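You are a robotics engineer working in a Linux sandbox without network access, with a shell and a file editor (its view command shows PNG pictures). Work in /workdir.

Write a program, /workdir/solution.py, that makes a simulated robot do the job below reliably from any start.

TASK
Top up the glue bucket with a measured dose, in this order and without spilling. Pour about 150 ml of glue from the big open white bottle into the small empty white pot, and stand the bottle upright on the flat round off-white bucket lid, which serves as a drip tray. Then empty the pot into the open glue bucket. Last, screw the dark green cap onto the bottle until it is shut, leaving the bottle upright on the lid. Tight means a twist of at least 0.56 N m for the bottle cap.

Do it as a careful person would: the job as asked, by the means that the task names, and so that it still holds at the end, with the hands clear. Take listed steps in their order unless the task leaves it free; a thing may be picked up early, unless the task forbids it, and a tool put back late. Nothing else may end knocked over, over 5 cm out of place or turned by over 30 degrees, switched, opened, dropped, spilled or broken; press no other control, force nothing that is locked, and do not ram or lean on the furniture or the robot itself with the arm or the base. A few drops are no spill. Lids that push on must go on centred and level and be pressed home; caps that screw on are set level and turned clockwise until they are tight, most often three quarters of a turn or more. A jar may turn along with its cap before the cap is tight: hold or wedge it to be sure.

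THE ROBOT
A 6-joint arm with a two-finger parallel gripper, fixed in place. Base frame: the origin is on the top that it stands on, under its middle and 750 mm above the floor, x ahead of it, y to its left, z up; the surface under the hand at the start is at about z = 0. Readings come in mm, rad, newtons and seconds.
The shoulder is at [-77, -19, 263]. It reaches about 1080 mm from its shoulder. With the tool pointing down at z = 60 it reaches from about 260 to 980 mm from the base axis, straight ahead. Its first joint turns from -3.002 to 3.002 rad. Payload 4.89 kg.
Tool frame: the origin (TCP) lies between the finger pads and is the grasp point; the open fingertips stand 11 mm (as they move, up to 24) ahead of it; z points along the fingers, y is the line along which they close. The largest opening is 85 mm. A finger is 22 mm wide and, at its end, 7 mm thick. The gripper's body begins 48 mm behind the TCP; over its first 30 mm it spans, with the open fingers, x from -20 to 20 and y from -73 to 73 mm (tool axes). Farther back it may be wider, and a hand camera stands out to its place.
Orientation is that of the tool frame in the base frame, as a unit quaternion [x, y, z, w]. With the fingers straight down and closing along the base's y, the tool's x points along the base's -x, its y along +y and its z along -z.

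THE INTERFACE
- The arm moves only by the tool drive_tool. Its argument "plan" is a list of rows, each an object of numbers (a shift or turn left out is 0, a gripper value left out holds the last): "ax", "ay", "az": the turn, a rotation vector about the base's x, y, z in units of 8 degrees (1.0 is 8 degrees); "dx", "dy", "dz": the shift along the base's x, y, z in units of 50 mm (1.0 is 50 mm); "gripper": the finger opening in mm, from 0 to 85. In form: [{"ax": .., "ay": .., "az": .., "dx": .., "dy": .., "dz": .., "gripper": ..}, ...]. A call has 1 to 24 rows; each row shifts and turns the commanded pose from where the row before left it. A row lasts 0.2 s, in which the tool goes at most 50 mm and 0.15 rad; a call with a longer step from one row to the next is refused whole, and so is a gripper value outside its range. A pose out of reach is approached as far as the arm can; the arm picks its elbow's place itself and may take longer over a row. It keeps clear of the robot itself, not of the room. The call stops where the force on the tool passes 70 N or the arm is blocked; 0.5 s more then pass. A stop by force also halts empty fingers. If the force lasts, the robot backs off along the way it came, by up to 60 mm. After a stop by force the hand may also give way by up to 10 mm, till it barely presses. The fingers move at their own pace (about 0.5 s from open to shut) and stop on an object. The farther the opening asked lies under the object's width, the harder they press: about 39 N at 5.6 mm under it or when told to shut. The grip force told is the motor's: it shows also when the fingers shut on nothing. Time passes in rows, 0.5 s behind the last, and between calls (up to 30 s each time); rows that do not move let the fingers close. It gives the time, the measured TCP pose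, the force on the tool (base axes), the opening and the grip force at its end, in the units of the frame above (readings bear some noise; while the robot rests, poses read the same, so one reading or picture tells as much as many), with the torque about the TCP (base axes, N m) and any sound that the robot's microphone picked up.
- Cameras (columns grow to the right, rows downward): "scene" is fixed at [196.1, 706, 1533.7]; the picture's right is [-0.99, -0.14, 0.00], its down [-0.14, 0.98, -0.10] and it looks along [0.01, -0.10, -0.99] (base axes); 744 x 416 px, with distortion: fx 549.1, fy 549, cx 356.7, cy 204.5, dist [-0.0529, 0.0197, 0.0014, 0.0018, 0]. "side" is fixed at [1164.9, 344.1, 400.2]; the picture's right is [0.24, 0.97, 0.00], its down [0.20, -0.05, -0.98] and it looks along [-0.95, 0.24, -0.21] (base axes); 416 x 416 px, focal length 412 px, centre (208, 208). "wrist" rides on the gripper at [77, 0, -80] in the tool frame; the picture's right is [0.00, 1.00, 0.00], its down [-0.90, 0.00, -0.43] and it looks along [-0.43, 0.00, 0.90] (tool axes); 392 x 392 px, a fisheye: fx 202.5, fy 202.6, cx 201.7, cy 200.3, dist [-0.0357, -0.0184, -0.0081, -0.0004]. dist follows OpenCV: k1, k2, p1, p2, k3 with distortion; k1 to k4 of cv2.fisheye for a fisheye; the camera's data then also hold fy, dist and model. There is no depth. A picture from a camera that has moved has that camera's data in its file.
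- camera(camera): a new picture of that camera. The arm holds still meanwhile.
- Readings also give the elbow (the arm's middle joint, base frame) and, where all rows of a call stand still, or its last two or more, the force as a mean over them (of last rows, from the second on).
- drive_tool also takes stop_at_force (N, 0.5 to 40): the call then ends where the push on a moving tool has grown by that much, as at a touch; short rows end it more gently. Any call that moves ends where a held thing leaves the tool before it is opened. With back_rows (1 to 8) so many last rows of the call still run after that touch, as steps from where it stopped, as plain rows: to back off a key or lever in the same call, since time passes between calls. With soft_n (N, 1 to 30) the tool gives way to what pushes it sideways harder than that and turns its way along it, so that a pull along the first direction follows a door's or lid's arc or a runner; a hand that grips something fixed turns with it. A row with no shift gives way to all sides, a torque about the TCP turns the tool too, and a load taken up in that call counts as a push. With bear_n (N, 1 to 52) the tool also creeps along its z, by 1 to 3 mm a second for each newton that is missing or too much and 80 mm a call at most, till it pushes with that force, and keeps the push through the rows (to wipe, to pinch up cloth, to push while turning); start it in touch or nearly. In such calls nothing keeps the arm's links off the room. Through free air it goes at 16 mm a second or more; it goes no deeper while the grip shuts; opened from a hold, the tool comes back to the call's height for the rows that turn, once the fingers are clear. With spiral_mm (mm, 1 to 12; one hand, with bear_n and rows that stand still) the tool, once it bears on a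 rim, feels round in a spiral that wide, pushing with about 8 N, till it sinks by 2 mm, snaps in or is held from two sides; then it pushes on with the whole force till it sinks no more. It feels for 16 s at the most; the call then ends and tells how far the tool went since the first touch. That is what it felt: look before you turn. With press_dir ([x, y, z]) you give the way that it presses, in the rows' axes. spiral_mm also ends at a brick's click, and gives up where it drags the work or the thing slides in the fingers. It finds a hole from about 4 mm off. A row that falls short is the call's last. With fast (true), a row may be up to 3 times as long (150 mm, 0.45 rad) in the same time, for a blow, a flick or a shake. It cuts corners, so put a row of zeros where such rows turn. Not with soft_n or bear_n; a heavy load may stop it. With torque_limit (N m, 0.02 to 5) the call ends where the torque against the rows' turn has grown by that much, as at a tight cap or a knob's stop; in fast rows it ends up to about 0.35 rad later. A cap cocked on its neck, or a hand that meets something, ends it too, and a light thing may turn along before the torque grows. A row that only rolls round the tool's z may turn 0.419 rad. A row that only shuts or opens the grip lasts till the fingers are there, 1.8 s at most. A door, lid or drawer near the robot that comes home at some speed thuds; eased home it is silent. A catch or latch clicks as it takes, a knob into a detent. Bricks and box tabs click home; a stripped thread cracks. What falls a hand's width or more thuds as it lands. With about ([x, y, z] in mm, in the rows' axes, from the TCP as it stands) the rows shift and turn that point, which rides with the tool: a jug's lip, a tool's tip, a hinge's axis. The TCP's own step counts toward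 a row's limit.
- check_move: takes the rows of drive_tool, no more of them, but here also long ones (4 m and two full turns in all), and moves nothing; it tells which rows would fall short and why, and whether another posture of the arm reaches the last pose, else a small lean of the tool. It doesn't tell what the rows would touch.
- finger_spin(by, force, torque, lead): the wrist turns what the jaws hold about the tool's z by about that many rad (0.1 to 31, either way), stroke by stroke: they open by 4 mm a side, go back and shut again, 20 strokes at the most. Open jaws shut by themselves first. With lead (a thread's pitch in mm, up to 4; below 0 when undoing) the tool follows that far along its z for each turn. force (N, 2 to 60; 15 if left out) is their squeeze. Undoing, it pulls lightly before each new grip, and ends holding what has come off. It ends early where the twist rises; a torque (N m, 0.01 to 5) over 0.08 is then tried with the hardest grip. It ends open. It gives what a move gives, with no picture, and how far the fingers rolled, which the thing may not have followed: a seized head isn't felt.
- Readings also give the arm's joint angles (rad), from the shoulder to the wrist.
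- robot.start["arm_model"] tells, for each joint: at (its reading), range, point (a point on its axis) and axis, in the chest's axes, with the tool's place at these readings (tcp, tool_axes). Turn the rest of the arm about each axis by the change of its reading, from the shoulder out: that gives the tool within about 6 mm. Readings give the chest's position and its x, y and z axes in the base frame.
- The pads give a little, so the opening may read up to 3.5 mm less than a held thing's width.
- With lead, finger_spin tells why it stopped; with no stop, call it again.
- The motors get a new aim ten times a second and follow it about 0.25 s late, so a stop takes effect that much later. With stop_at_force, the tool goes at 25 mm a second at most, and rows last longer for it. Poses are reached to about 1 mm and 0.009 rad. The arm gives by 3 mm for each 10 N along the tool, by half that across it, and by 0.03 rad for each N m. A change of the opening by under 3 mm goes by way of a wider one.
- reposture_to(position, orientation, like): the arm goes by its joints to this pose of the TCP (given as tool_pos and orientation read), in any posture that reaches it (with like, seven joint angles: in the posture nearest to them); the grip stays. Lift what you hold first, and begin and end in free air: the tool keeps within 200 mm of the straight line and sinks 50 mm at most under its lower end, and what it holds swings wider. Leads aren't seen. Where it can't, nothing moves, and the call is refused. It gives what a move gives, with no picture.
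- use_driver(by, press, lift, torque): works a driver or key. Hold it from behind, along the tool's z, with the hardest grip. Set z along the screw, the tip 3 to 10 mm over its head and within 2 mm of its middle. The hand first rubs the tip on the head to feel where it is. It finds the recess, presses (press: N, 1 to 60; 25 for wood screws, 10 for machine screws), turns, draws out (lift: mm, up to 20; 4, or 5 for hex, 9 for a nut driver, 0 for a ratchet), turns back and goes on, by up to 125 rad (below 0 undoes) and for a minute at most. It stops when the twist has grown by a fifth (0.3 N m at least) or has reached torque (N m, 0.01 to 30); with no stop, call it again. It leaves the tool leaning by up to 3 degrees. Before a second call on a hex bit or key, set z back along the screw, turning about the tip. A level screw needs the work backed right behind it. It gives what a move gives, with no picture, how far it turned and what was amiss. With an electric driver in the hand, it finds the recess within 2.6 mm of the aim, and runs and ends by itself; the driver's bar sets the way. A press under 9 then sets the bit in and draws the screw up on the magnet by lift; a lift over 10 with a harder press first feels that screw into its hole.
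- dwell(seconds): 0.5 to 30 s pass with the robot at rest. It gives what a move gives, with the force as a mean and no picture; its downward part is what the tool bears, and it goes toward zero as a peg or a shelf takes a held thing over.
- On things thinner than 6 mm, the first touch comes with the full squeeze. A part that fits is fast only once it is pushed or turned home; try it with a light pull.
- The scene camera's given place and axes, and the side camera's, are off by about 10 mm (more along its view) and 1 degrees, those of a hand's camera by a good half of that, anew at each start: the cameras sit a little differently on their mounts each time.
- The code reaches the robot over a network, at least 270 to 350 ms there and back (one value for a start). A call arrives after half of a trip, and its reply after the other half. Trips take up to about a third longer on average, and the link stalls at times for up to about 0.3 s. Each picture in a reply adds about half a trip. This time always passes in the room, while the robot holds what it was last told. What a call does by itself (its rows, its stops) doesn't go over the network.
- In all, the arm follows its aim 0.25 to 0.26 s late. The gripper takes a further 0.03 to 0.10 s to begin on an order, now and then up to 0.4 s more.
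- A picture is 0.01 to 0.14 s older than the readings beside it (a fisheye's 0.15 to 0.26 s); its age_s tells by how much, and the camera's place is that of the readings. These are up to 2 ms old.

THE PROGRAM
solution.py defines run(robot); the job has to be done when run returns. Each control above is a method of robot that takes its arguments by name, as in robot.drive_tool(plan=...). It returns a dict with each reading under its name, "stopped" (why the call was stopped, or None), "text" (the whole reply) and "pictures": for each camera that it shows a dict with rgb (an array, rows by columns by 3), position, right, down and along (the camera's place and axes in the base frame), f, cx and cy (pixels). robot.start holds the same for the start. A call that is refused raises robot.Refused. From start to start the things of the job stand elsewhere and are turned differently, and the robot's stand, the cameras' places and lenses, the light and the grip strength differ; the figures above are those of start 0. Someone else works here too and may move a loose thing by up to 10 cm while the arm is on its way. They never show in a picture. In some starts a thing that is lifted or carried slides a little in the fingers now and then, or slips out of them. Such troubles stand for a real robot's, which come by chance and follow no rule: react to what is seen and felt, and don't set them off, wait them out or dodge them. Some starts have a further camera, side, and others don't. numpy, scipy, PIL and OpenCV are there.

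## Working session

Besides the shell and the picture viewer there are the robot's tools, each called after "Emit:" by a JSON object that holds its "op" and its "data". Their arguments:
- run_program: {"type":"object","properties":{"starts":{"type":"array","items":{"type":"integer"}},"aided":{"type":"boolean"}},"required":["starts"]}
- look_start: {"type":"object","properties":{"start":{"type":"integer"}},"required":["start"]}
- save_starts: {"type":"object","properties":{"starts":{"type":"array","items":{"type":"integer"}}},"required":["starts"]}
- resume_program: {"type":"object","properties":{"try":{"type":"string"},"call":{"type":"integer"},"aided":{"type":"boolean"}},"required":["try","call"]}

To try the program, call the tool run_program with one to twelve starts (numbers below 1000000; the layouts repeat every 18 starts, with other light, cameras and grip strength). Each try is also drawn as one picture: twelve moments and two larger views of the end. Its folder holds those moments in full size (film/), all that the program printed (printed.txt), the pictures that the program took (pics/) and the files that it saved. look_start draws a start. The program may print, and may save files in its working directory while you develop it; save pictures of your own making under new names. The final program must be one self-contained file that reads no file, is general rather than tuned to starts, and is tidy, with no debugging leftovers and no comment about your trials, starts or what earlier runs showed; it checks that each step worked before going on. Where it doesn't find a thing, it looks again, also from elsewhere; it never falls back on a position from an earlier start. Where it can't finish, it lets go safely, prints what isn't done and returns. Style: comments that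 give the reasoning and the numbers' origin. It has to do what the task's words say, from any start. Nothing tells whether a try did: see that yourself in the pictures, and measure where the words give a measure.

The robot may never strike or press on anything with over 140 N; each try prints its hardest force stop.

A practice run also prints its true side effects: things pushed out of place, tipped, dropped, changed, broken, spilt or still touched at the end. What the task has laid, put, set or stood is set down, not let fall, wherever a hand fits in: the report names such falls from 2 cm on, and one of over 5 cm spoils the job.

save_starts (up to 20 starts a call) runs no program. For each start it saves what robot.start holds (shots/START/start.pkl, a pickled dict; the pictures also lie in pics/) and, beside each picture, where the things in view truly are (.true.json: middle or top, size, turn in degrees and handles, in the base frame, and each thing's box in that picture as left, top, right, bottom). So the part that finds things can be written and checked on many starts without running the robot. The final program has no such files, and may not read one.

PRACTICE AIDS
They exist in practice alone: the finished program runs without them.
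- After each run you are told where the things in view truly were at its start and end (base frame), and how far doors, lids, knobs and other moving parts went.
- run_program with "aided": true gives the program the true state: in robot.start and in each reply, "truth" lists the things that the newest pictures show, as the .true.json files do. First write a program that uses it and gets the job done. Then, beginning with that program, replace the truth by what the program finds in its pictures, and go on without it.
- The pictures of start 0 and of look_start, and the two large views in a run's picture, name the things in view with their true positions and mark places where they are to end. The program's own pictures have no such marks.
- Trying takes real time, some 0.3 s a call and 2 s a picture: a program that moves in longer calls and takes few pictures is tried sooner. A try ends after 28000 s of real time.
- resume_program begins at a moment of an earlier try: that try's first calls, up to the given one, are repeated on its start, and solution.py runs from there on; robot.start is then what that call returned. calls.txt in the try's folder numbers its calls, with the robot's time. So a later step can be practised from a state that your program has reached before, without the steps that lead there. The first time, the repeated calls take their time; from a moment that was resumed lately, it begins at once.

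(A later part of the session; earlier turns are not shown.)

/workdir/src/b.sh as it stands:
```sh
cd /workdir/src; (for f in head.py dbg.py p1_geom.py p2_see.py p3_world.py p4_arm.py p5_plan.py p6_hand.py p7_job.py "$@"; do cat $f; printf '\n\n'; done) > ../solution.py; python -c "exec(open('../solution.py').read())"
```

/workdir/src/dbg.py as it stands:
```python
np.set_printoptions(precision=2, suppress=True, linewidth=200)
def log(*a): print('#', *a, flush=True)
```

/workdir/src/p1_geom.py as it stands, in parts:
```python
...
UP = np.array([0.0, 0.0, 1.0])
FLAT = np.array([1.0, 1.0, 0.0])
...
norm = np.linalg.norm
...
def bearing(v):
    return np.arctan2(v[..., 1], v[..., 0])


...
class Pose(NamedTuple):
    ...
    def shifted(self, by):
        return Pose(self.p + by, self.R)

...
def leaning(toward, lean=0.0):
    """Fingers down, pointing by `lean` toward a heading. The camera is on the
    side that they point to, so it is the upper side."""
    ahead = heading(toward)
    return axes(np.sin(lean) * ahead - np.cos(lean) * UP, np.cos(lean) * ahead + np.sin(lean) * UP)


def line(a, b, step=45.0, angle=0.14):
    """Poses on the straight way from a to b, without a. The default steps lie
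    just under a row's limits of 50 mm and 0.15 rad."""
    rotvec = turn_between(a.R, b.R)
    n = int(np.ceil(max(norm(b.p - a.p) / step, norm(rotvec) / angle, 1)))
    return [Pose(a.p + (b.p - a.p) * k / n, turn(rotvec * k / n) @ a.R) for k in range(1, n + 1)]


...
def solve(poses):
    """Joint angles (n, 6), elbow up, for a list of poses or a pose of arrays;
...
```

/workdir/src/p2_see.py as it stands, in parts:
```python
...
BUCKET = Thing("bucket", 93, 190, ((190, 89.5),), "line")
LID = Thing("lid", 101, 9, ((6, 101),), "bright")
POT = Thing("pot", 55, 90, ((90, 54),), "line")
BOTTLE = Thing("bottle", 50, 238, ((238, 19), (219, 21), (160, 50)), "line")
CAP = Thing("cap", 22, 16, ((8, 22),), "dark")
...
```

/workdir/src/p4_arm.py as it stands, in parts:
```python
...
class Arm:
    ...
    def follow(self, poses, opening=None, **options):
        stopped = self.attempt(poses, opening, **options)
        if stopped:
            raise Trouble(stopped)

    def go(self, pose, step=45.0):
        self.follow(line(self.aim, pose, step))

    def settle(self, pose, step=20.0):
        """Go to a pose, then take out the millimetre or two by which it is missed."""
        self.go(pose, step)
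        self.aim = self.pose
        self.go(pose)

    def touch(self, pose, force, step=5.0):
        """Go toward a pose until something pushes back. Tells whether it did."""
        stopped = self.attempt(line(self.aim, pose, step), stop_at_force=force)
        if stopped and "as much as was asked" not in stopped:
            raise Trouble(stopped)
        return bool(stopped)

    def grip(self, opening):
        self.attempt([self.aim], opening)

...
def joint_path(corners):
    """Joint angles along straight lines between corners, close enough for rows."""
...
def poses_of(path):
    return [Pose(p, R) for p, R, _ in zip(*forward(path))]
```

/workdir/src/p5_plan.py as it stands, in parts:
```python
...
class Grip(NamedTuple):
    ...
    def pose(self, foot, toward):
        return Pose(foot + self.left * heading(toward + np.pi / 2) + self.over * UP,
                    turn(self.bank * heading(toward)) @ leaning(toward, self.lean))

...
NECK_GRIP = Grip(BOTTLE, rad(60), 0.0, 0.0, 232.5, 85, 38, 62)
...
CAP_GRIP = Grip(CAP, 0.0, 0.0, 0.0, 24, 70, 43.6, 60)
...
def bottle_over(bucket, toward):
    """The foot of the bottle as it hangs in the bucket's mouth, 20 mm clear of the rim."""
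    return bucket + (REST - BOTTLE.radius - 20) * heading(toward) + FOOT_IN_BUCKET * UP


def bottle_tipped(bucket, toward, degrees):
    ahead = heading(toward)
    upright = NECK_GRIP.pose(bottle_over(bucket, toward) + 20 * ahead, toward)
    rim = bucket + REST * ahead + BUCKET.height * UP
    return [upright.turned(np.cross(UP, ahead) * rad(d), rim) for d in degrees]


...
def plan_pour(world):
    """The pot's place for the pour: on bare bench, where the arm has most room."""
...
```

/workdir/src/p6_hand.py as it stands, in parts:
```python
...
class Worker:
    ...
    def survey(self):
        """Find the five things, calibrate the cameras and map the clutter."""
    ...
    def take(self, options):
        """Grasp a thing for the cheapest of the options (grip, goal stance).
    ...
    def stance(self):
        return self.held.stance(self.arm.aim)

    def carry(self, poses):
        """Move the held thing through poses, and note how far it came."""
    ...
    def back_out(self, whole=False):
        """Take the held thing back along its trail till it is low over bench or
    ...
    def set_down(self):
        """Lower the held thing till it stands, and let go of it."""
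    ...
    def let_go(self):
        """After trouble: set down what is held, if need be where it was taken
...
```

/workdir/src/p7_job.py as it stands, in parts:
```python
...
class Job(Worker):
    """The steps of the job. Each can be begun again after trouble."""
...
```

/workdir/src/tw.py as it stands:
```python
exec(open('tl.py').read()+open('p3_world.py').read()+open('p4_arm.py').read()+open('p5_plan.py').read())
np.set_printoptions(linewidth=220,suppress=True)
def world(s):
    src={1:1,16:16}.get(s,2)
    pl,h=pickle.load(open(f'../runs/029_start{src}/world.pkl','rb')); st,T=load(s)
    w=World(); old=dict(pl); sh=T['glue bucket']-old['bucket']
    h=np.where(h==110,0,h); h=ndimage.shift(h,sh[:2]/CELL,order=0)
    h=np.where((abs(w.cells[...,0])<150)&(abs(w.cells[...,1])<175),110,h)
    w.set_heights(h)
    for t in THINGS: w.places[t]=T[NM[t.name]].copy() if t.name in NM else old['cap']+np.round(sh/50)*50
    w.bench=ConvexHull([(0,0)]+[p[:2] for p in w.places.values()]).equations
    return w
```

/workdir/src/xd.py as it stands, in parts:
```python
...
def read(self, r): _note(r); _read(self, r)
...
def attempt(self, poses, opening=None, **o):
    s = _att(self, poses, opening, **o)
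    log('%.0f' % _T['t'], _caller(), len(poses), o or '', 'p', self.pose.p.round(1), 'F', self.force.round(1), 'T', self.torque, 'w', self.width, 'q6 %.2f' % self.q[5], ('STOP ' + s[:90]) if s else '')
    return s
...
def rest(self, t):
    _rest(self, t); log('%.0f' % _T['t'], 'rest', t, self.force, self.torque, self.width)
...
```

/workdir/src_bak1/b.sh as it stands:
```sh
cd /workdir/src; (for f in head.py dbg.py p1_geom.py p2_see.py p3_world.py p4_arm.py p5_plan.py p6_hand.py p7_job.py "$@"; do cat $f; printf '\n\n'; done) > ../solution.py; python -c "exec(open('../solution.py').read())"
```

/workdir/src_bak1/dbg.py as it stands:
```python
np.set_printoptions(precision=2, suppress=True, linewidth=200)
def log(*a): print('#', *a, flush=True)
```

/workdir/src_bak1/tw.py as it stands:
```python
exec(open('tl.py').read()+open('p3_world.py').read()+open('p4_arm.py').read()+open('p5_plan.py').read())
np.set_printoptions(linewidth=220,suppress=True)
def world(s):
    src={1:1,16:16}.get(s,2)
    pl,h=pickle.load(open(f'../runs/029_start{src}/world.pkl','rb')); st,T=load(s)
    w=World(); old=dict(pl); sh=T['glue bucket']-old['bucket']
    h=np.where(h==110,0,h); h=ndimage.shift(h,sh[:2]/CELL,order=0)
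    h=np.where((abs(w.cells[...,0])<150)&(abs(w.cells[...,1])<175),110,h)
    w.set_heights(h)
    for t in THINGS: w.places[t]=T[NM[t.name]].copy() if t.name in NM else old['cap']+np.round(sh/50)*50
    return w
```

View /tmp/m.png

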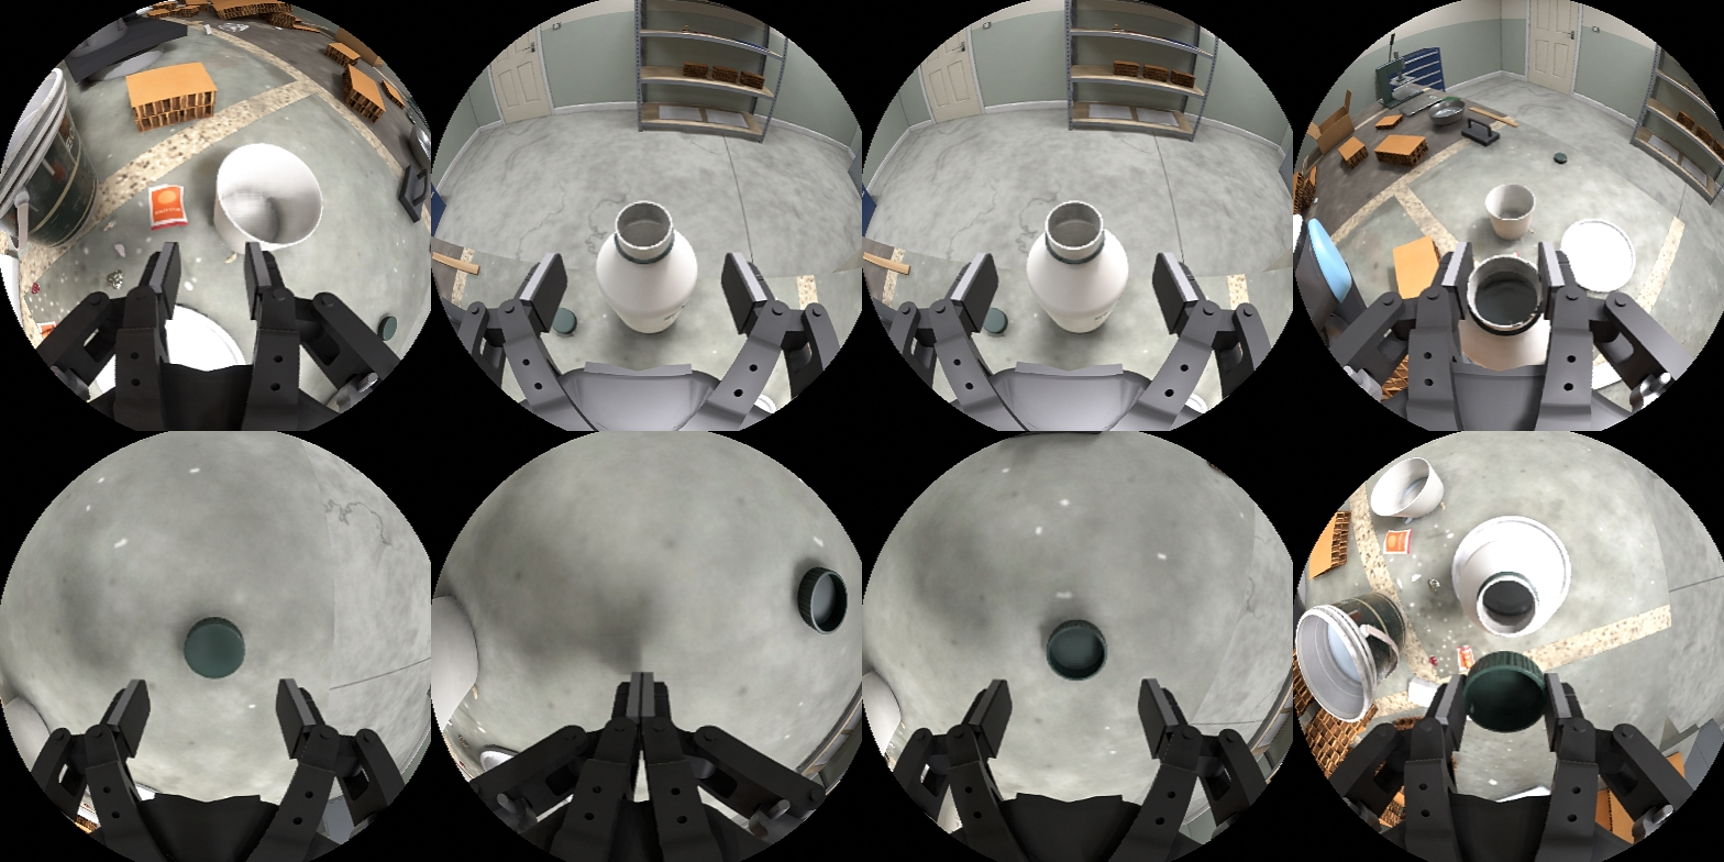

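```bash
cd /workdir/runs/036_start2/pics; ls ../../036_start5/pics/*wrist.png | xargs -n1 basename | tr '\n' ' '; python - <<'EOF'
from PIL import Image
fs=['091_wrist.png','100_wrist.png','111_wrist.png','122_wrist.png','125_wrist.png']+['../../030_start0/pics/%s_wrist.png'%k for k in ('062','065','075','087','111')]
M=Image.new('RGB',(5*360,2*400))
for k,f in enumerate(fs):
    M.paste(Image.open(f).convert('RGB').crop((110,170,290,370)).resize((360,400),Image.BICUBIC),((k%5)*360,(k//5)*400))
M.save('/tmp/m.png')
EOF
cat /workdir/src/t10.py; grep "touch<set_down<stand\|carry<stand" /workdir/runs/036_start5/printed.txt | cut -c1-150
```

```text
000_wrist.png 002_wrist.png 005_wrist.png 007_wrist.png 010_wrist.png 013_wrist.png 017_wrist.png 021_wrist.png 023_wrist.png 026_wrist.png 043_wrist.png 046_wrist.png 048_wrist.png 051_wrist.png 062_wrist.png 071_wrist.png 082_wrist.png 093_wrist.png 096_wrist.png 102_wrist.png 103_wrist.png 107_wrist.png 109_wrist.png 112_wrist.png 121_wrist.png 139_wrist.png 141_wrist.png 145_wrist.png 147_wrist.png 150_wrist.png 151_wrist.png 154_wrist.png 156_wrist.png 159_wrist.png 162_wrist.png 163_wrist.png 166_wrist.png 168_wrist.png 171_wrist.png 174_wrist.png 175_wrist.png 178_wrist.png 180_wrist.png 183_wrist.png 186_wrist.png 187_wrist.png 190_wrist.png 192_wrist.png 195_wrist.png 198_wrist.png 199_wrist.png 202_wrist.png 204_wrist.png 207_wrist.png 210_wrist.png 211_wrist.png 214_wrist.png 216_wrist.png 219_wrist.png 222_wrist.png 223_wrist.png exec(open('tw.py').read())
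MOUTH=Thing("mouth",19,0,((0,18.3),),"line")
def mouth(v,guess):
    place,score=max((search([v],MOUTH,guess-d*UP,14,0.8) for d in (0,5,10,15)),key=lambda x:x[1])
    fit=fit_ring(v,MOUTH,place)
    return v.place+(fit.place-v.place)*18.3/fit.radius,score,fit.share,place[2]-guess[2]
for run,fs in (('030_start0',('062','065','071','075','087','100')),('030_start16',('082','084','090','094','105','117'))):
    for f in fs:
        pic=loadpic(f'../runs/{run}/pics/{f}_wrist.png'); v=View(pic)
        y=np.array(pic['right']); al=np.array(pic['along']); dn=np.array(pic['down']); z=0.9022*al-0.4313*dn; x=np.cross(y,z)
        tcp=np.array(pic['position'])-77*x+80*z; t=bearing(z); g=tcp+5.5*UP
        m,s,sh,d=mouth(v,g); e=m-g
        print(run,f,'ahead %.1f left %.1f up %.1f'%(e@heading(t),e@heading(t+np.pi/2),e[2]),'score %.2f share %.2f d %d'%(s,sh,d))
# 197 carry<stand_bottle 12  p [213.7 841.  259.7] F [-0.3  1.  -9.5] T [ 0.08 -0.04  0.  ] w 36.3 q6 1.12 
# 200 touch<set_down<stand_bottle 12 {'stop_at_force': 4} p [215.  841.2 248.3] F [ 0.8  0.3 -7.2] T [-0.02 -0.02 -0.02] w 36.3 q6 1.12 STOP stopped i
```

View /tmp/m.png

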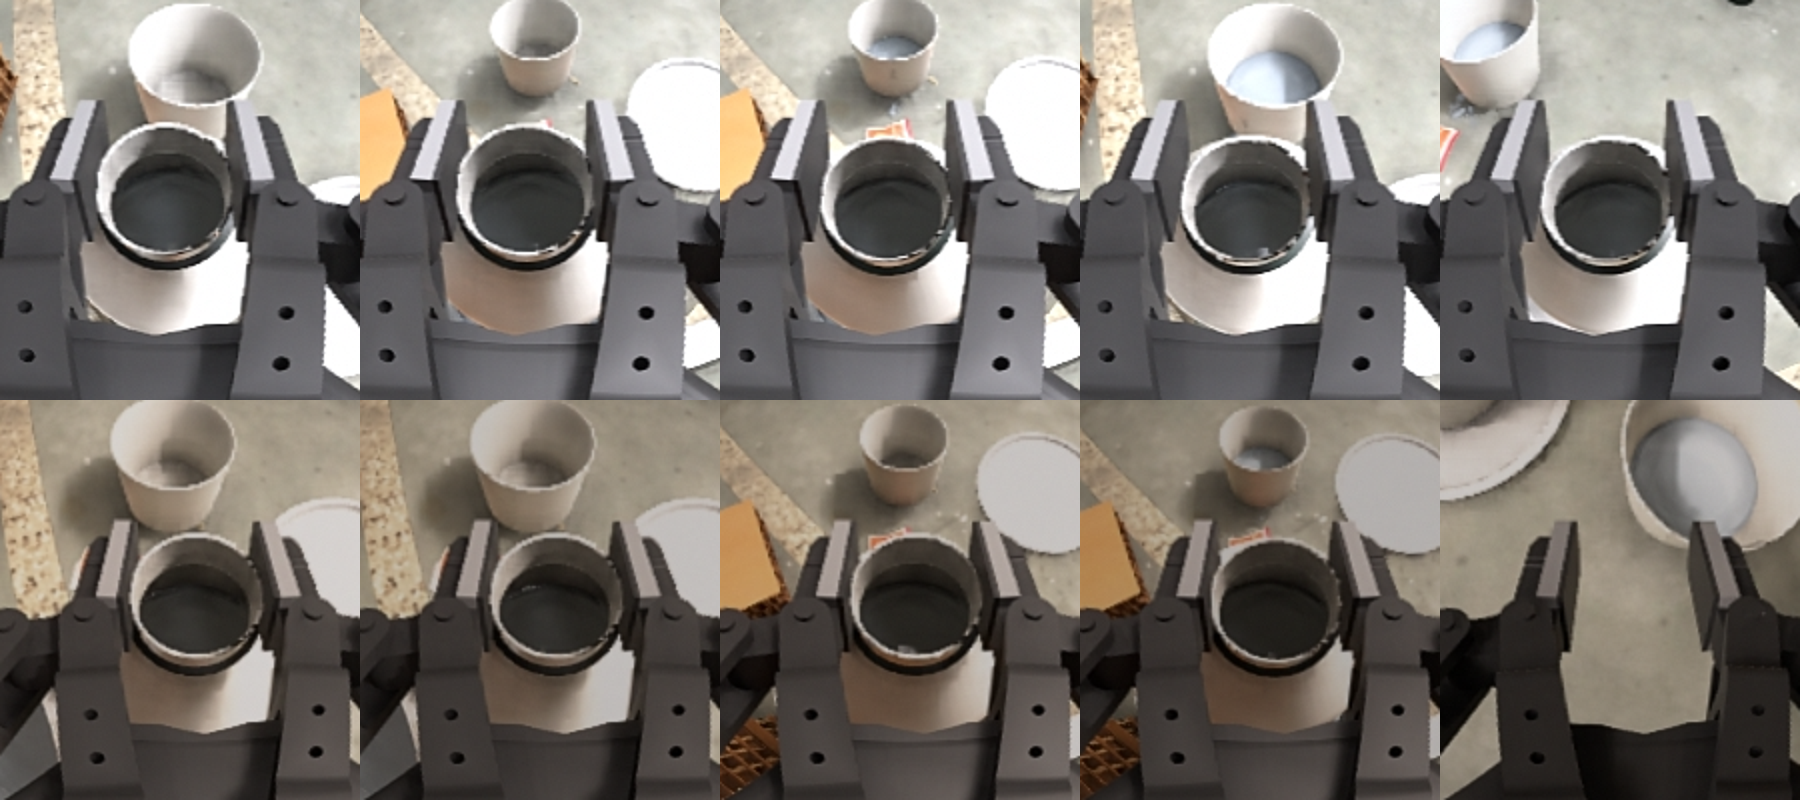

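```bash
cd /workdir/src; cat > x5.py <<'EOF'
def run(robot):
    job = Job(robot); arm, world = job.arm, job.world
    NM = {'bucket': BUCKET, 'lid': LID, 'pot': POT, 'bottle': BOTTLE, 'cap': CAP}
    def tr(n):
        r = robot.camera(camera='wrist'); x = [x for x in r['truth'] if x['name'].endswith(n)]
        if not x:
            r = robot.camera(camera='scene'); x = [x for x in r['truth'] if x['name'].endswith(n)]
        return (np.array(x[0]['centre']), x[0]['tilt'], r['time']) if x else (None, None, None)
    def trav(pose, op=85):
        arm.aim = arm.pose; arm.follow(poses_of(joint_path([arm.q, solve([pose])[0]])), op)
    home = np.array([0., 760, 0])
    trav(Pose(home + 400 * UP, leaning(0.3)))
    c, t, _ = tr('cap'); k = 0
    for op in (0, 41.5, 0, 41.5, 0, 41.5, 41.5, 41.5):
        if c is None or c[2] < 0 or 20 < t < 160: print('lost', c, t); break
        foot = c * FLAT; pose = CAP_GRIP.pose(foot, 0.3)
        arm.go(Pose(arm.aim.p * FLAT + max(arm.aim.p[2], 100) * UP, arm.aim.R)); arm.follow(line(arm.aim, pose.shifted(60 * UP)), 70); arm.settle(pose); arm.grip(op)
        print('== grip', op, arm.width, 't', t)
        for j in range(10):
            k += 1
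            goal = CAP_GRIP.pose(home + 19 * UP + (-1) ** k * np.array([10, 70., 0]), 0.3)
            s = arm.attempt(([arm.aim.shifted(19 * UP)] if j == 0 else []) + line(arm.aim.shifted(19 * UP * (j == 0)), goal, 20))
            c, t, tm = tr('cap')
            print(tm, None if c is None else (c - arm.pose.p) @ arm.pose.R, t, arm.width, s and s[:50])
            if s or c is None or norm(c - arm.pose.p) > 30: break
        else:
            arm.touch(arm.aim.shifted(-24 * UP), 4, 3)
        arm.grip(70); arm.go(arm.aim.shifted(80 * UP)); c, t, _ = tr('cap')
EOF
bash b.sh x5.py
```

```text
(no output)
```

Emit:
{"op": "run_program", "data": {"starts": [2,20], "aided": true}}

```text
start 2: the program crashed; ended at 8 s after 3 calls; force stops 0; side effects: none; picture: runs/037_start2/film.png
truly, at the start (base frame, mm): glue refill bottle middle [137.0, 880.0, 119.0], turned 99.0 degrees; glue pot middle [390.0, 830.0, 45.0], turned -63.0 degrees; bucket lid middle [280.0, 620.0, 5.0], turned -180.0 degrees; glue bucket middle [269.0, 323.0, 95.0], turned -172.0 degrees; honeycomb pad middle [399.0, 75.0, 314.0], turned -80.0 degrees; honeycomb pad middle [261.0, 93.0, 314.0], turned -83.0 degrees; honeycomb pad middle [404.0, 77.0, 284.0], turned -80.0 degrees; honeycomb pad middle [262.0, 96.0, 284.0], turned -84.0 degrees; honeycomb pad middle [405.0, 77.0, 254.0], turned -80.0 degrees; honeycomb pad middle [260.0, 93.0, 254.0], turned -82.0 degrees; honeycomb pad middle [403.0, 73.0, 224.0], turned -79.0 degrees; honeycomb pad middle [257.0, 94.0, 224.0], turned -83.0 degrees; honeycomb pad middle [408.0, 69.0, 194.0], turned -80.0 degrees; honeycomb pad middle [256.0, 96.0, 194.0], turned -83.0 degrees; honeycomb pad middle [405.0, 75.0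, 164.0], turned -80.0 degrees; honeycomb pad middle [457.0, -111.0, 344.0], turned -81.0 degrees
truly, at the end (base frame, mm): glue refill bottle middle [137.0, 880.0, 119.0], turned 99.0 degrees; glue pot middle [390.0, 830.0, 45.0], turned -63.0 degrees; bucket lid middle [280.0, 620.0, 5.0], turned -180.0 degrees; glue bucket middle [269.0, 323.0, 95.0], turned -172.0 degrees; bottle cap middle [0.0, 830.0, 8.0], turned -180.0 degrees
Traceback (most recent call last):
  File "solution.py", line 1356, in run
    c, t, _ = tr('cap'); k = 0
              ~~^^^^^^^
  File "solution.py", line 1351, in tr
    return (np.array(x[0]['centre']), x[0]['tilt'], r['time']) if x else (None, None, None)
                                                    ~^^^^^^^^
KeyError: 'time'

start 20: the program crashed; ended at 8 s after 3 calls; force stops 0; side effects: none; picture: runs/037_start20/film.png
truly, at the start (base frame, mm): glue refill bottle middle [137.0, 880.0, 119.0], turned 99.0 degrees; glue pot middle [390.0, 830.0, 45.0], turned -63.0 degrees; bucket lid middle [280.0, 620.0, 5.0], turned -180.0 degrees; glue bucket middle [269.0, 323.0, 95.0], turned -172.0 degrees; honeycomb pad middle [261.0, 93.0, 314.0], turned -83.0 degrees; honeycomb pad middle [262.0, 96.0, 284.0], turned -84.0 degrees; honeycomb pad middle [260.0, 93.0, 254.0], turned -82.0 degrees; honeycomb pad middle [399.0, 75.0, 314.0], turned -80.0 degrees; honeycomb pad middle [257.0, 94.0, 224.0], turned -83.0 degrees; honeycomb pad middle [404.0, 77.0, 284.0], turned -80.0 degrees
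truly, at the end (base frame, mm): glue refill bottle middle [137.0, 880.0, 119.0], turned 99.0 degrees; glue pot middle [390.0, 830.0, 45.0], turned -63.0 degrees; bucket lid middle [280.0, 620.0, 5.0], turned -180.0 degrees; glue bucket middle [269.0, 323.0, 95.0], turned -172.0 degrees; bottle cap middle [0.0, 830.0, 8.0], turned -180.0 degrees
Traceback (most recent call last):
  File "solution.py", line 1356, in run
    c, t, _ = tr('cap'); k = 0
              ~~^^^^^^^
  File "solution.py", line 1351, in tr
    return (np.array(x[0]['centre']), x[0]['tilt'], r['time']) if x else (None, None, None)
                                                    ~^^^^^^^^
KeyError: 'time'
```

```bash
cd /workdir/src; sed -i "s/r\['time'\]/r.get('time', k)/; s/    home = np.array/    k = 0\n    home = np.array/" x5.py; bash b.sh x5.py; wc -l ../solution.py
```

```text
1374 ../solution.py
```

Emit:
{"op": "run_program", "data": {"starts": [2,20], "aided": true}}

```text
start 2: the program ran to its end; ended at 324 s after 235 calls; force stops 0; side effects: none; picture: runs/038_start2/film.png
truly, at the start (base frame, mm): glue refill bottle middle [137.0, 880.0, 119.0], turned 99.0 degrees; glue pot middle [390.0, 830.0, 45.0], turned -63.0 degrees; bucket lid middle [280.0, 620.0, 5.0], turned -180.0 degrees; glue bucket middle [269.0, 323.0, 95.0], turned -172.0 degrees; honeycomb pad middle [399.0, 75.0, 314.0], turned -80.0 degrees; honeycomb pad middle [261.0, 93.0, 314.0], turned -83.0 degrees; honeycomb pad middle [404.0, 77.0, 284.0], turned -80.0 degrees; honeycomb pad middle [262.0, 96.0, 284.0], turned -84.0 degrees; honeycomb pad middle [405.0, 77.0, 254.0], turned -80.0 degrees; honeycomb pad middle [260.0, 93.0, 254.0], turned -82.0 degrees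; honeycomb pad middle [403.0, 73.0, 224.0], turned -79.0 degrees; honeycomb pad middle [257.0, 94.0, 224.0], turned -83.0 degrees; honeycomb pad middle [408.0, 69.0, 194.0], turned -80.0 degrees; honeycomb pad middle [256.0, 96.0, 194.0], turned -83.0 degrees; honeycomb pad middle [405.0, 75.0, 164.0], turned -80.0 degrees; honeycomb pad middle [457.0, -111.0, 344.0], turned -81.0 degrees
truly, at the end (base frame, mm): glue refill bottle middle [129.0, 868.0, 119.0], turned 124.0 degrees; glue pot middle [390.0, 830.0, 45.0], turned -63.0 degrees; bucket lid middle [280.0, 620.0, 5.0], turned -180.0 degrees; glue bucket middle [269.0, 323.0, 95.0], turned -172.0 degrees; bottle cap middle [8.0, 823.0, 8.0], turned 170.0 degrees; paper scrap middle [115.0, 553.0, 2.0], turned -180.0 degrees; paper scrap middle [83.0, 531.0, 2.0], turned -180.0 degrees; iron weight middle [-300.0, 735.0, 38.0], turned -176.0 degrees; empty sachet middle [134.0, 448.0, 4.0], its own corners [[170.0, 462.0, 0.0], [130.0, 487.0, 3.0], [106.0, 440.0, 1.0], [139.0, 409.0, 0.0]], 95% lying open; stirring stick middle [-390.0, 875.0, 4.0], turned -177.0 degrees; foil scrap middle [246.0, 485.0, 3.0], turned -180.0 degrees
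.08  0.36 15.12] 1 43.0 None
14 [-0.83  0.29 15.1 ] 0 43.0 None
15 [-0.3  -0.14 15.61] 1 43.0 None
16 [-0.84 -0.31 15.81] 0 43.0 None
17 [-0.34 -0.36 15.11] 1 43.0 None
18 [-0.77  0.09 15.4 ] 0 43.0 None
19 [-0.81  0.6  17.72] 1 42.7 None
20 [-0.66 -0.98 18.51] 0 42.7 None
== grip 0 42.8 t 0
21 [ 0.18 -0.72 14.59] 2 42.8 None
22 [-0.54 -0.34  8.9 ] 2 42.8 None
23 [ 0.55 -0.33  9.59] 2 42.8 None
24 [-0.42 -0.89  9.2 ] 2 42.8 None
25 [ 0.39 -0.48  8.99] 2 42.8 None
26 [-0.18  0.02  9.6 ] 2 42.8 None
27 [-0.63 -0.17  9.61] 2 42.8 None
28 [-0.93  0.01  8.8 ] 2 42.8 None
29 [-0.71 -0.16  5.91] 3 42.8 None
30 [-0.16  0.25  5.  ] 3 42.8 None
== grip 41.5 42.8 t 0
31 [ 0.48  0.74 16.1 ] 0 42.8 None
32 [ 0.91  0.3  16.01] 1 42.8 None
33 [ 0.25  0.6  16.1 ] 0 42.8 None
34 [ 0.07 -0.18 20.1 ] 1 42.8 None
35 [ 0.62  0.21 20.3 ] 0 42.8 None
36 [-0.32  0.06 20.8 ] 1 42.8 None
37 [ 0.53  0.57 23.9 ] 0 43.1 None
38 [ 0.47 -0.26 24.1 ] 0 43.1 None
39 [ 0.65  0.35 23.7 ] 0 43.1 None
40 [ 0.57  0.47 24.31] 1 42.7 None
== grip 0 42.6 t 0
41 [ 0.13  0.01 15.5 ] 1 42.6 None
42 [ 0.49  0.02 16.1 ] 1 42.6 None
43 [ 0.61 -0.26 15.59] 1 42.6 None
44 [ 0.33 -0.13 15.6 ] 1 42.6 None
45 [ 0.81  0.17 11.79] 1 42.6 None
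46 [ 0.27 -0.22 11.9 ] 1 42.6 None
47 [ 0.07 -0.22 11.6 ] 1 42.6 None
48 [ 0.05  0.37 11.5 ] 0 42.6 None
49 [-0.05 -0.77  6.8 ] 1 42.6 None
50 [-0.07 -0.21  8.  ] 1 42.6 None
== grip 41.5 42.7 t 0
51 [ 0.85 -0.33 15.99] 1 42.7 None
52 [ 0.74 -0.69 16.1 ] 1 42.7 None
53 [ 1.36 -0.27 21.79] 1 42.7 None
54 [ 0.94  0.21 22.6 ] 1 42.7 None
55 [ 1.13 -0.02 21.89] 1 42.7 None
56 [ 0.77 -0.1  22.3 ] 1 42.7 None
57 [ 0.36 -0.1  22.1 ] 1 42.7 None
58 [ 1.05  0.14 22.69] 1 42.7 None
59 [ 0.23  0.12 24.5 ] 1 42.7 None
60 [ 0.5   0.45 24.2 ] 0 42.7 None
== grip 41.5 42.7 t 0
61 [ 0.72 -0.64 15.69] 1 42.7 None
62 [ 0.41  0.58 15.29] 1 42.7 None
63 [-0.07  0.17 15.11] 1 42.7 None
64 [-0.22  0.07 15.3 ] 1 42.7 None
65 [ 0.3  -0.03 15.  ] 1 42.7 None
66 [-0.27  0.37 16.11] 1 42.7 None
67 [ 0.45  0.22 15.69] 1 42.7 None
68 [-0.42  0.41 18.21] 0 42.7 None
69 [ 0.2  -0.19 17.5 ] 1 42.7 None
70 [ 0.37  0.23 18.4 ] 0 42.7 None
== grip 41.5 42.8 t 0
71 [ 1.03  0.04 15.49] 1 42.8 None
72 [ 0.53  0.33 15.  ] 0 42.8 None
73 [ 0.18  0.93 14.29] 1 42.8 None
74 [ 0.66  0.27 15.2 ] 0 42.8 None
75 [ 0.39  0.05 15.  ] 1 42.8 None
76 [ 0.18  0.22 15.  ] 0 42.8 None
77 [ 1.25  0.28 14.89] 1 42.8 None
78 [ 1.01  0.33 15.3 ] 0 42.8 None
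79 [ 0.36 -0.1  15.4 ] 1 42.8 None
80 [ 1.29 -0.94 14.7 ] 0 42.8 None

start 20: the program ran to its end; ended at 333 s after 235 calls; force stops 0; side effects: none; picture: runs/038_start20/film.png
truly, at the start (base frame, mm): glue refill bottle middle [137.0, 880.0, 119.0], turned 99.0 degrees; glue pot middle [390.0, 830.0, 45.0], turned -63.0 degrees; bucket lid middle [280.0, 620.0, 5.0], turned -180.0 degrees; glue bucket middle [269.0, 323.0, 95.0], turned -172.0 degrees; honeycomb pad middle [261.0, 93.0, 314.0], turned -83.0 degrees; honeycomb pad middle [262.0, 96.0, 284.0], turned -84.0 degrees; honeycomb pad middle [260.0, 93.0, 254.0], turned -82.0 degrees; honeycomb pad middle [399.0, 75.0, 314.0], turned -80.0 degrees; honeycomb pad middle [257.0, 94.0, 224.0], turned -83.0 degrees; honeycomb pad middle [404.0, 77.0, 284.0], turned -80.0 degrees
truly, at the end (base frame, mm): glue refill bottle middle [130.0, 876.0, 119.0], turned 112.0 degrees; glue pot middle [390.0, 830.0, 45.0], turned -63.0 degrees; bucket lid middle [280.0, 620.0, 5.0], turned -180.0 degrees; glue bucket middle [269.0, 323.0, 95.0], turned -172.0 degrees; bottle cap middle [12.0, 824.0, 8.0], turned 171.0 degrees; paper scrap middle [115.0, 553.0, 2.0], turned -180.0 degrees; paper scrap middle [83.0, 531.0, 2.0], turned -180.0 degrees; iron weight middle [-300.0, 735.0, 38.0], turned -176.0 degrees; empty sachet middle [134.0, 448.0, 4.0], its own corners [[170.0, 462.0, 0.0], [130.0, 487.0, 3.0], [106.0, 440.0, 1.0], [139.0, 409.0, 0.0]], 95% lying open; stirring stick middle [-390.0, 875.0, 4.0], turned -177.0 degrees; foil scrap middle [246.0, 485.0, 3.0], turned -180.0 degrees; paper scrap middle [218.0, 458.0, 2.0], turned 180.0 degrees
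[-1.02  0.36 18.62] 1 42.7 None
14 [-1.9  -0.   18.51] 0 42.7 None
15 [-0.82  0.01 18.12] 1 42.7 None
16 [-0.91 -0.1  23.3 ] 0 42.7 None
17 [-1.07 -0.55 23.62] 1 42.7 None
18 [-1.   -0.63 24.2 ] 0 42.7 None
19 [-1.07 -0.7  23.42] 1 42.7 None
20 [-0.39 -0.09 23.6 ] 0 42.7 None
== grip 0 43.1 t 0
21 [-0.36  0.31 14.21] 1 43.1 None
22 [-0.21 -0.86 14.41] 1 43.1 None
23 [-0.29 -0.35 14.81] 1 43.1 None
24 [ 0.49  0.39 14.59] 1 43.1 None
25 [-0.13 -0.29 14.61] 1 43.1 None
26 [ 0.35 -0.17 14.5 ] 1 43.1 None
27 [ 0.47 -0.31 11.99] 2 43.1 None
28 [ 0.35  0.03 11.7 ] 1 43.1 None
29 [ 0.16  0.32 11.6 ] 2 43.1 None
30 [-0.17  0.39 12.  ] 1 43.1 None
== grip 41.5 42.7 t 0
31 [ 0.46 -0.46 21.  ] 1 43.3 None
32 [-0.04 -0.37 21.8 ] 1 43.3 None
33 [ 0.34 -0.12 20.8 ] 1 43.3 None
34 [-0.15  0.12 20.9 ] 1 43.3 None
35 [-0.32  0.03 21.4 ] 1 43.3 None
36 [-0.55 -0.42 21.9 ] 1 43.3 None
37 [ 0.59  0.07 20.2 ] 1 43.3 None
38 [-0.47 -0.19 21.6 ] 1 43.3 None
39 [-0.51 -0.03 21.61] 1 43.3 None
40 [-0.36  0.47 21.  ] 1 43.3 None
== grip 0 43.0 t 0
41 [ 1.35 -0.44 14.58] 1 43.0 None
42 [ 0.86 -0.18 14.5 ] 1 43.0 None
43 [ 0.97 -0.56 14.79] 1 43.0 None
44 [ 0.92  0.19 15.5 ] 1 43.0 None
45 [ 0.64  0.18 15.09] 1 43.0 None
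46 [ 0.68  0.39 15.  ] 1 43.0 None
47 [ 0.69 -0.3  15.49] 1 43.0 None
48 [ 1.36 -0.24 15.4 ] 1 43.0 None
49 [ 1.1  -0.31 14.99] 1 43.0 None
50 [ 0.87  0.55 14.9 ] 1 43.0 None
== grip 41.5 42.7 t 0
51 [ 0.43 -0.5  15.59] 1 42.7 None
52 [ 0.54 -0.06 16.  ] 0 42.7 None
53 [ 0.14  0.39 16.2 ] 1 42.7 None
54 [ 0.45  0.57 15.9 ] 0 42.7 None
55 [ 0.53 -0.22 15.59] 1 42.7 None
56 [ 0.75 -0.17 16.3 ] 0 42.7 None
57 [-0.08  0.11 16.4 ] 1 42.7 None
58 [-0.5  0.5 16.1] 0 42.7 None
59 [ 0.03 -0.59 16.3 ] 1 42.7 None
60 [-0.04  0.26 16.  ] 0 42.7 None
== grip 41.5 42.8 t 0
61 [-0.81 -0.47 16.12] 1 42.8 None
62 [-1.46  0.22 16.11] 0 42.8 None
63 [-0.92  0.33 16.02] 1 42.8 None
64 [-0.9   0.11 15.51] 0 42.8 None
65 [-0.5  -0.69 15.72] 1 42.8 None
66 [-0.81 -0.27 16.71] 0 42.8 None
67 [-1.02 -0.33 16.42] 1 42.8 None
68 [-0.8   0.05 16.51] 0 42.8 None
69 [-0.08 -0.04 15.7 ] 1 42.8 None
70 [-0.99  0.05 15.81] 0 42.8 None
== grip 41.5 42.9 t 0
71 [-0.26 -0.06 14.3 ] 1 42.9 None
72 [-0.78  0.32 14.7 ] 1 42.9 None
73 [-0.44 -0.55 14.31] 1 42.9 None
74 [-0.25  0.4  14.2 ] 1 42.9 None
75 [-0.2   0.05 15.01] 1 42.9 None
76 [-0.22 -0.14 14.1 ] 1 42.9 None
77 [ 0.04  0.55 14.9 ] 1 42.9 None
78 [-0.15  0.33 14.8 ] 1 42.9 None
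79 [-0.78  0.6  15.22] 1 42.9 None
80 [ 0.25 -0.11 14.7 ] 1 42.9 None
```

```bash
cd /workdir; head -15 runs/038_start2/printed.txt; head -15 runs/038_start20/printed.txt; cd src; python - <<'EOF'
s=open('t10.py').read()
s=s.replace("(('030_start0',('062','065','071','075','087','100')),('030_start16',('082','084','090','094','105','117')))","(('036_start2',('091','100','111','122','125')),('036_start5',('062','071','082','093','096')))")
exec(s)
EOF
```

```text
== grip 0 43.8 t 0
1 [ 0.19 -0.19 17.  ] 1 43.8 None
2 [-0.08 -0.36 16.1 ] 1 43.8 None
3 [-0.27 -0.52 16.  ] 1 43.8 None
4 [-0.68  0.09 16.39] 1 43.8 None
5 [-0.21 -0.67 16.4 ] 1 43.8 None
6 [ 0.   -0.25 16.2 ] 1 43.2 None
7 [-0.65 -0.7  16.5 ] 1 43.2 None
8 [-0.    0.29 16.  ] 1 43.2 None
9 [-0.08  0.34 16.6 ] 1 43.2 None
10 [ 0.27 -0.42 15.51] 1 43.2 None
== grip 41.5 43.0 t 0
11 [-0.39 -0.48 16.21] 1 43.0 None
12 [-0.83 -0.03 15.81] 0 43.0 None
13 [-1.08  0.36 15.12] 1 43.0 None
== grip 0 43.4 t 0
1 [ 0.08  0.26 16.4 ] 0 43.4 None
2 [ 0.32  0.44 16.3 ] 1 43.4 None
3 [ 0.35  0.36 24.6 ] 0 43.2 None
4 [ 1.96 -0.9  23.03] 1 43.2 None
5 [ 1.17 -0.5  23.8 ] 0 43.2 None
6 [ 0.56  0.24 23.51] 1 43.2 None
7 [ 0.91 -0.15 23.4 ] 0 43.2 None
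8 [ 0.93  0.1  23.52] 1 43.2 None
9 [ 1.17  0.04 24.3 ] 0 43.2 None
10 [ 0.17  0.13 24.2 ] 1 43.2 None
== grip 41.5 42.7 t 0
11 [-1.29 -0.3  16.13] 2 42.7 None
12 [-1.53 -0.49 16.41] 1 42.7 None
13 [-1.02  0.36 18.62] 1 42.7 None
036_start2 091 ahead -4.1 left 5.1 up -12.0 score 0.75 share 0.53 d -15
036_start2 100 ahead -4.4 left 4.8 up -11.6 score 0.78 share 0.56 d -15
036_start2 111 ahead -1.2 left 4.4 up -7.9 score 0.73 share 0.78 d -15
036_start2 122 ahead -5.8 left 4.0 up 2.0 score 0.71 share 0.59 d 0
036_start2 125 ahead -5.8 left 4.1 up 1.6 score 0.71 share 0.67 d 0
036_start5 062 ahead 1.3 left -1.0 up 0.1 score 0.69 share 0.48 d 0
036_start5 071 ahead 5.5 left 0.3 up -8.9 score 0.82 share 0.83 d -10
036_start5 082 ahead 5.1 left 0.2 up -9.4 score 0.79 share 0.83 d -15
036_start5 093 ahead -1.8 left 0.1 up 3.7 score 0.75 share 0.52 d 0
036_start5 096 ahead 5.3 left 0.2 up -10.2 score 0.80 share 0.76 d -5
```

```bash
cd /workdir/src; cat > x6.py <<'EOF'
def run(robot):
    job = Job(robot); arm, world = job.arm, job.world
    def tr(tag):
        r = robot.camera(camera='wrist'); x = [x for x in r['truth'] if x['name'].endswith('bottle')]
        if not x: print(tag, 'unseen'); return 0
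        x = x[0]; rel = (np.array(x['centre']) - arm.pose.p) @ arm.pose.R @ NECK_GRIP.pose(np.zeros(3), 0.0).R.T + 113.5 * UP
        print('%-6s' % tag, rel.round(1), 'tilt', x['tilt'], 'w', arm.width, 'F', arm.force.round(1), flush=True)
        return -rel[2]
    job.survey(); bucket = world.places[BUCKET]; toward = bearing(plan_pour(world) - bucket)
    tips = 0
    for _ in range(5):
      try:
        (foot, _), poses = job.take([(NECK_GRIP, (bottle_over(bucket, toward), toward))]); tr('grasp')
        low = max(next(k for k, pose in enumerate(poses) if NECK_GRIP.stance(pose)[0][2] > 60) - 1, 1)
        job.carry(poses[:1]); tr('lift'); job.carry(poses[1:low]); tr('low'); arm.rest(20); tr('rest'); job.carry(poses[low:]); tr('high')
        hanging = NECK_GRIP.pose(foot, toward); arm.go(hanging, 15); d = tr('hang')
        while d < 13 and tips < 7:
            tips += 1
            arm.go(bottle_tipped(bucket, toward, [0])[0], 7)
            arm.follow(bottle_tipped(bucket, toward, np.linspace(0, 45, 13)[1:])); tr(' 45')
            arm.follow(bottle_tipped(bucket, toward, np.linspace(45, 78, 10)[1:])); tr(' 78')
            arm.follow(bottle_tipped(bucket, toward, np.linspace(78, 45, 10)[1:])); tr(' 45')
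            arm.follow(bottle_tipped(bucket, toward, np.linspace(45, 0, 13)[1:])); arm.go(hanging, 7); d = tr('hang')
        job.back_out(); tr('back'); job.set_down()
        if tips >= 7: break
      except Trouble as t:
        print('Trouble', t); tr('trouble'); job.let_go()
EOF
bash b.sh x6.py
```

```text
(no output)
```

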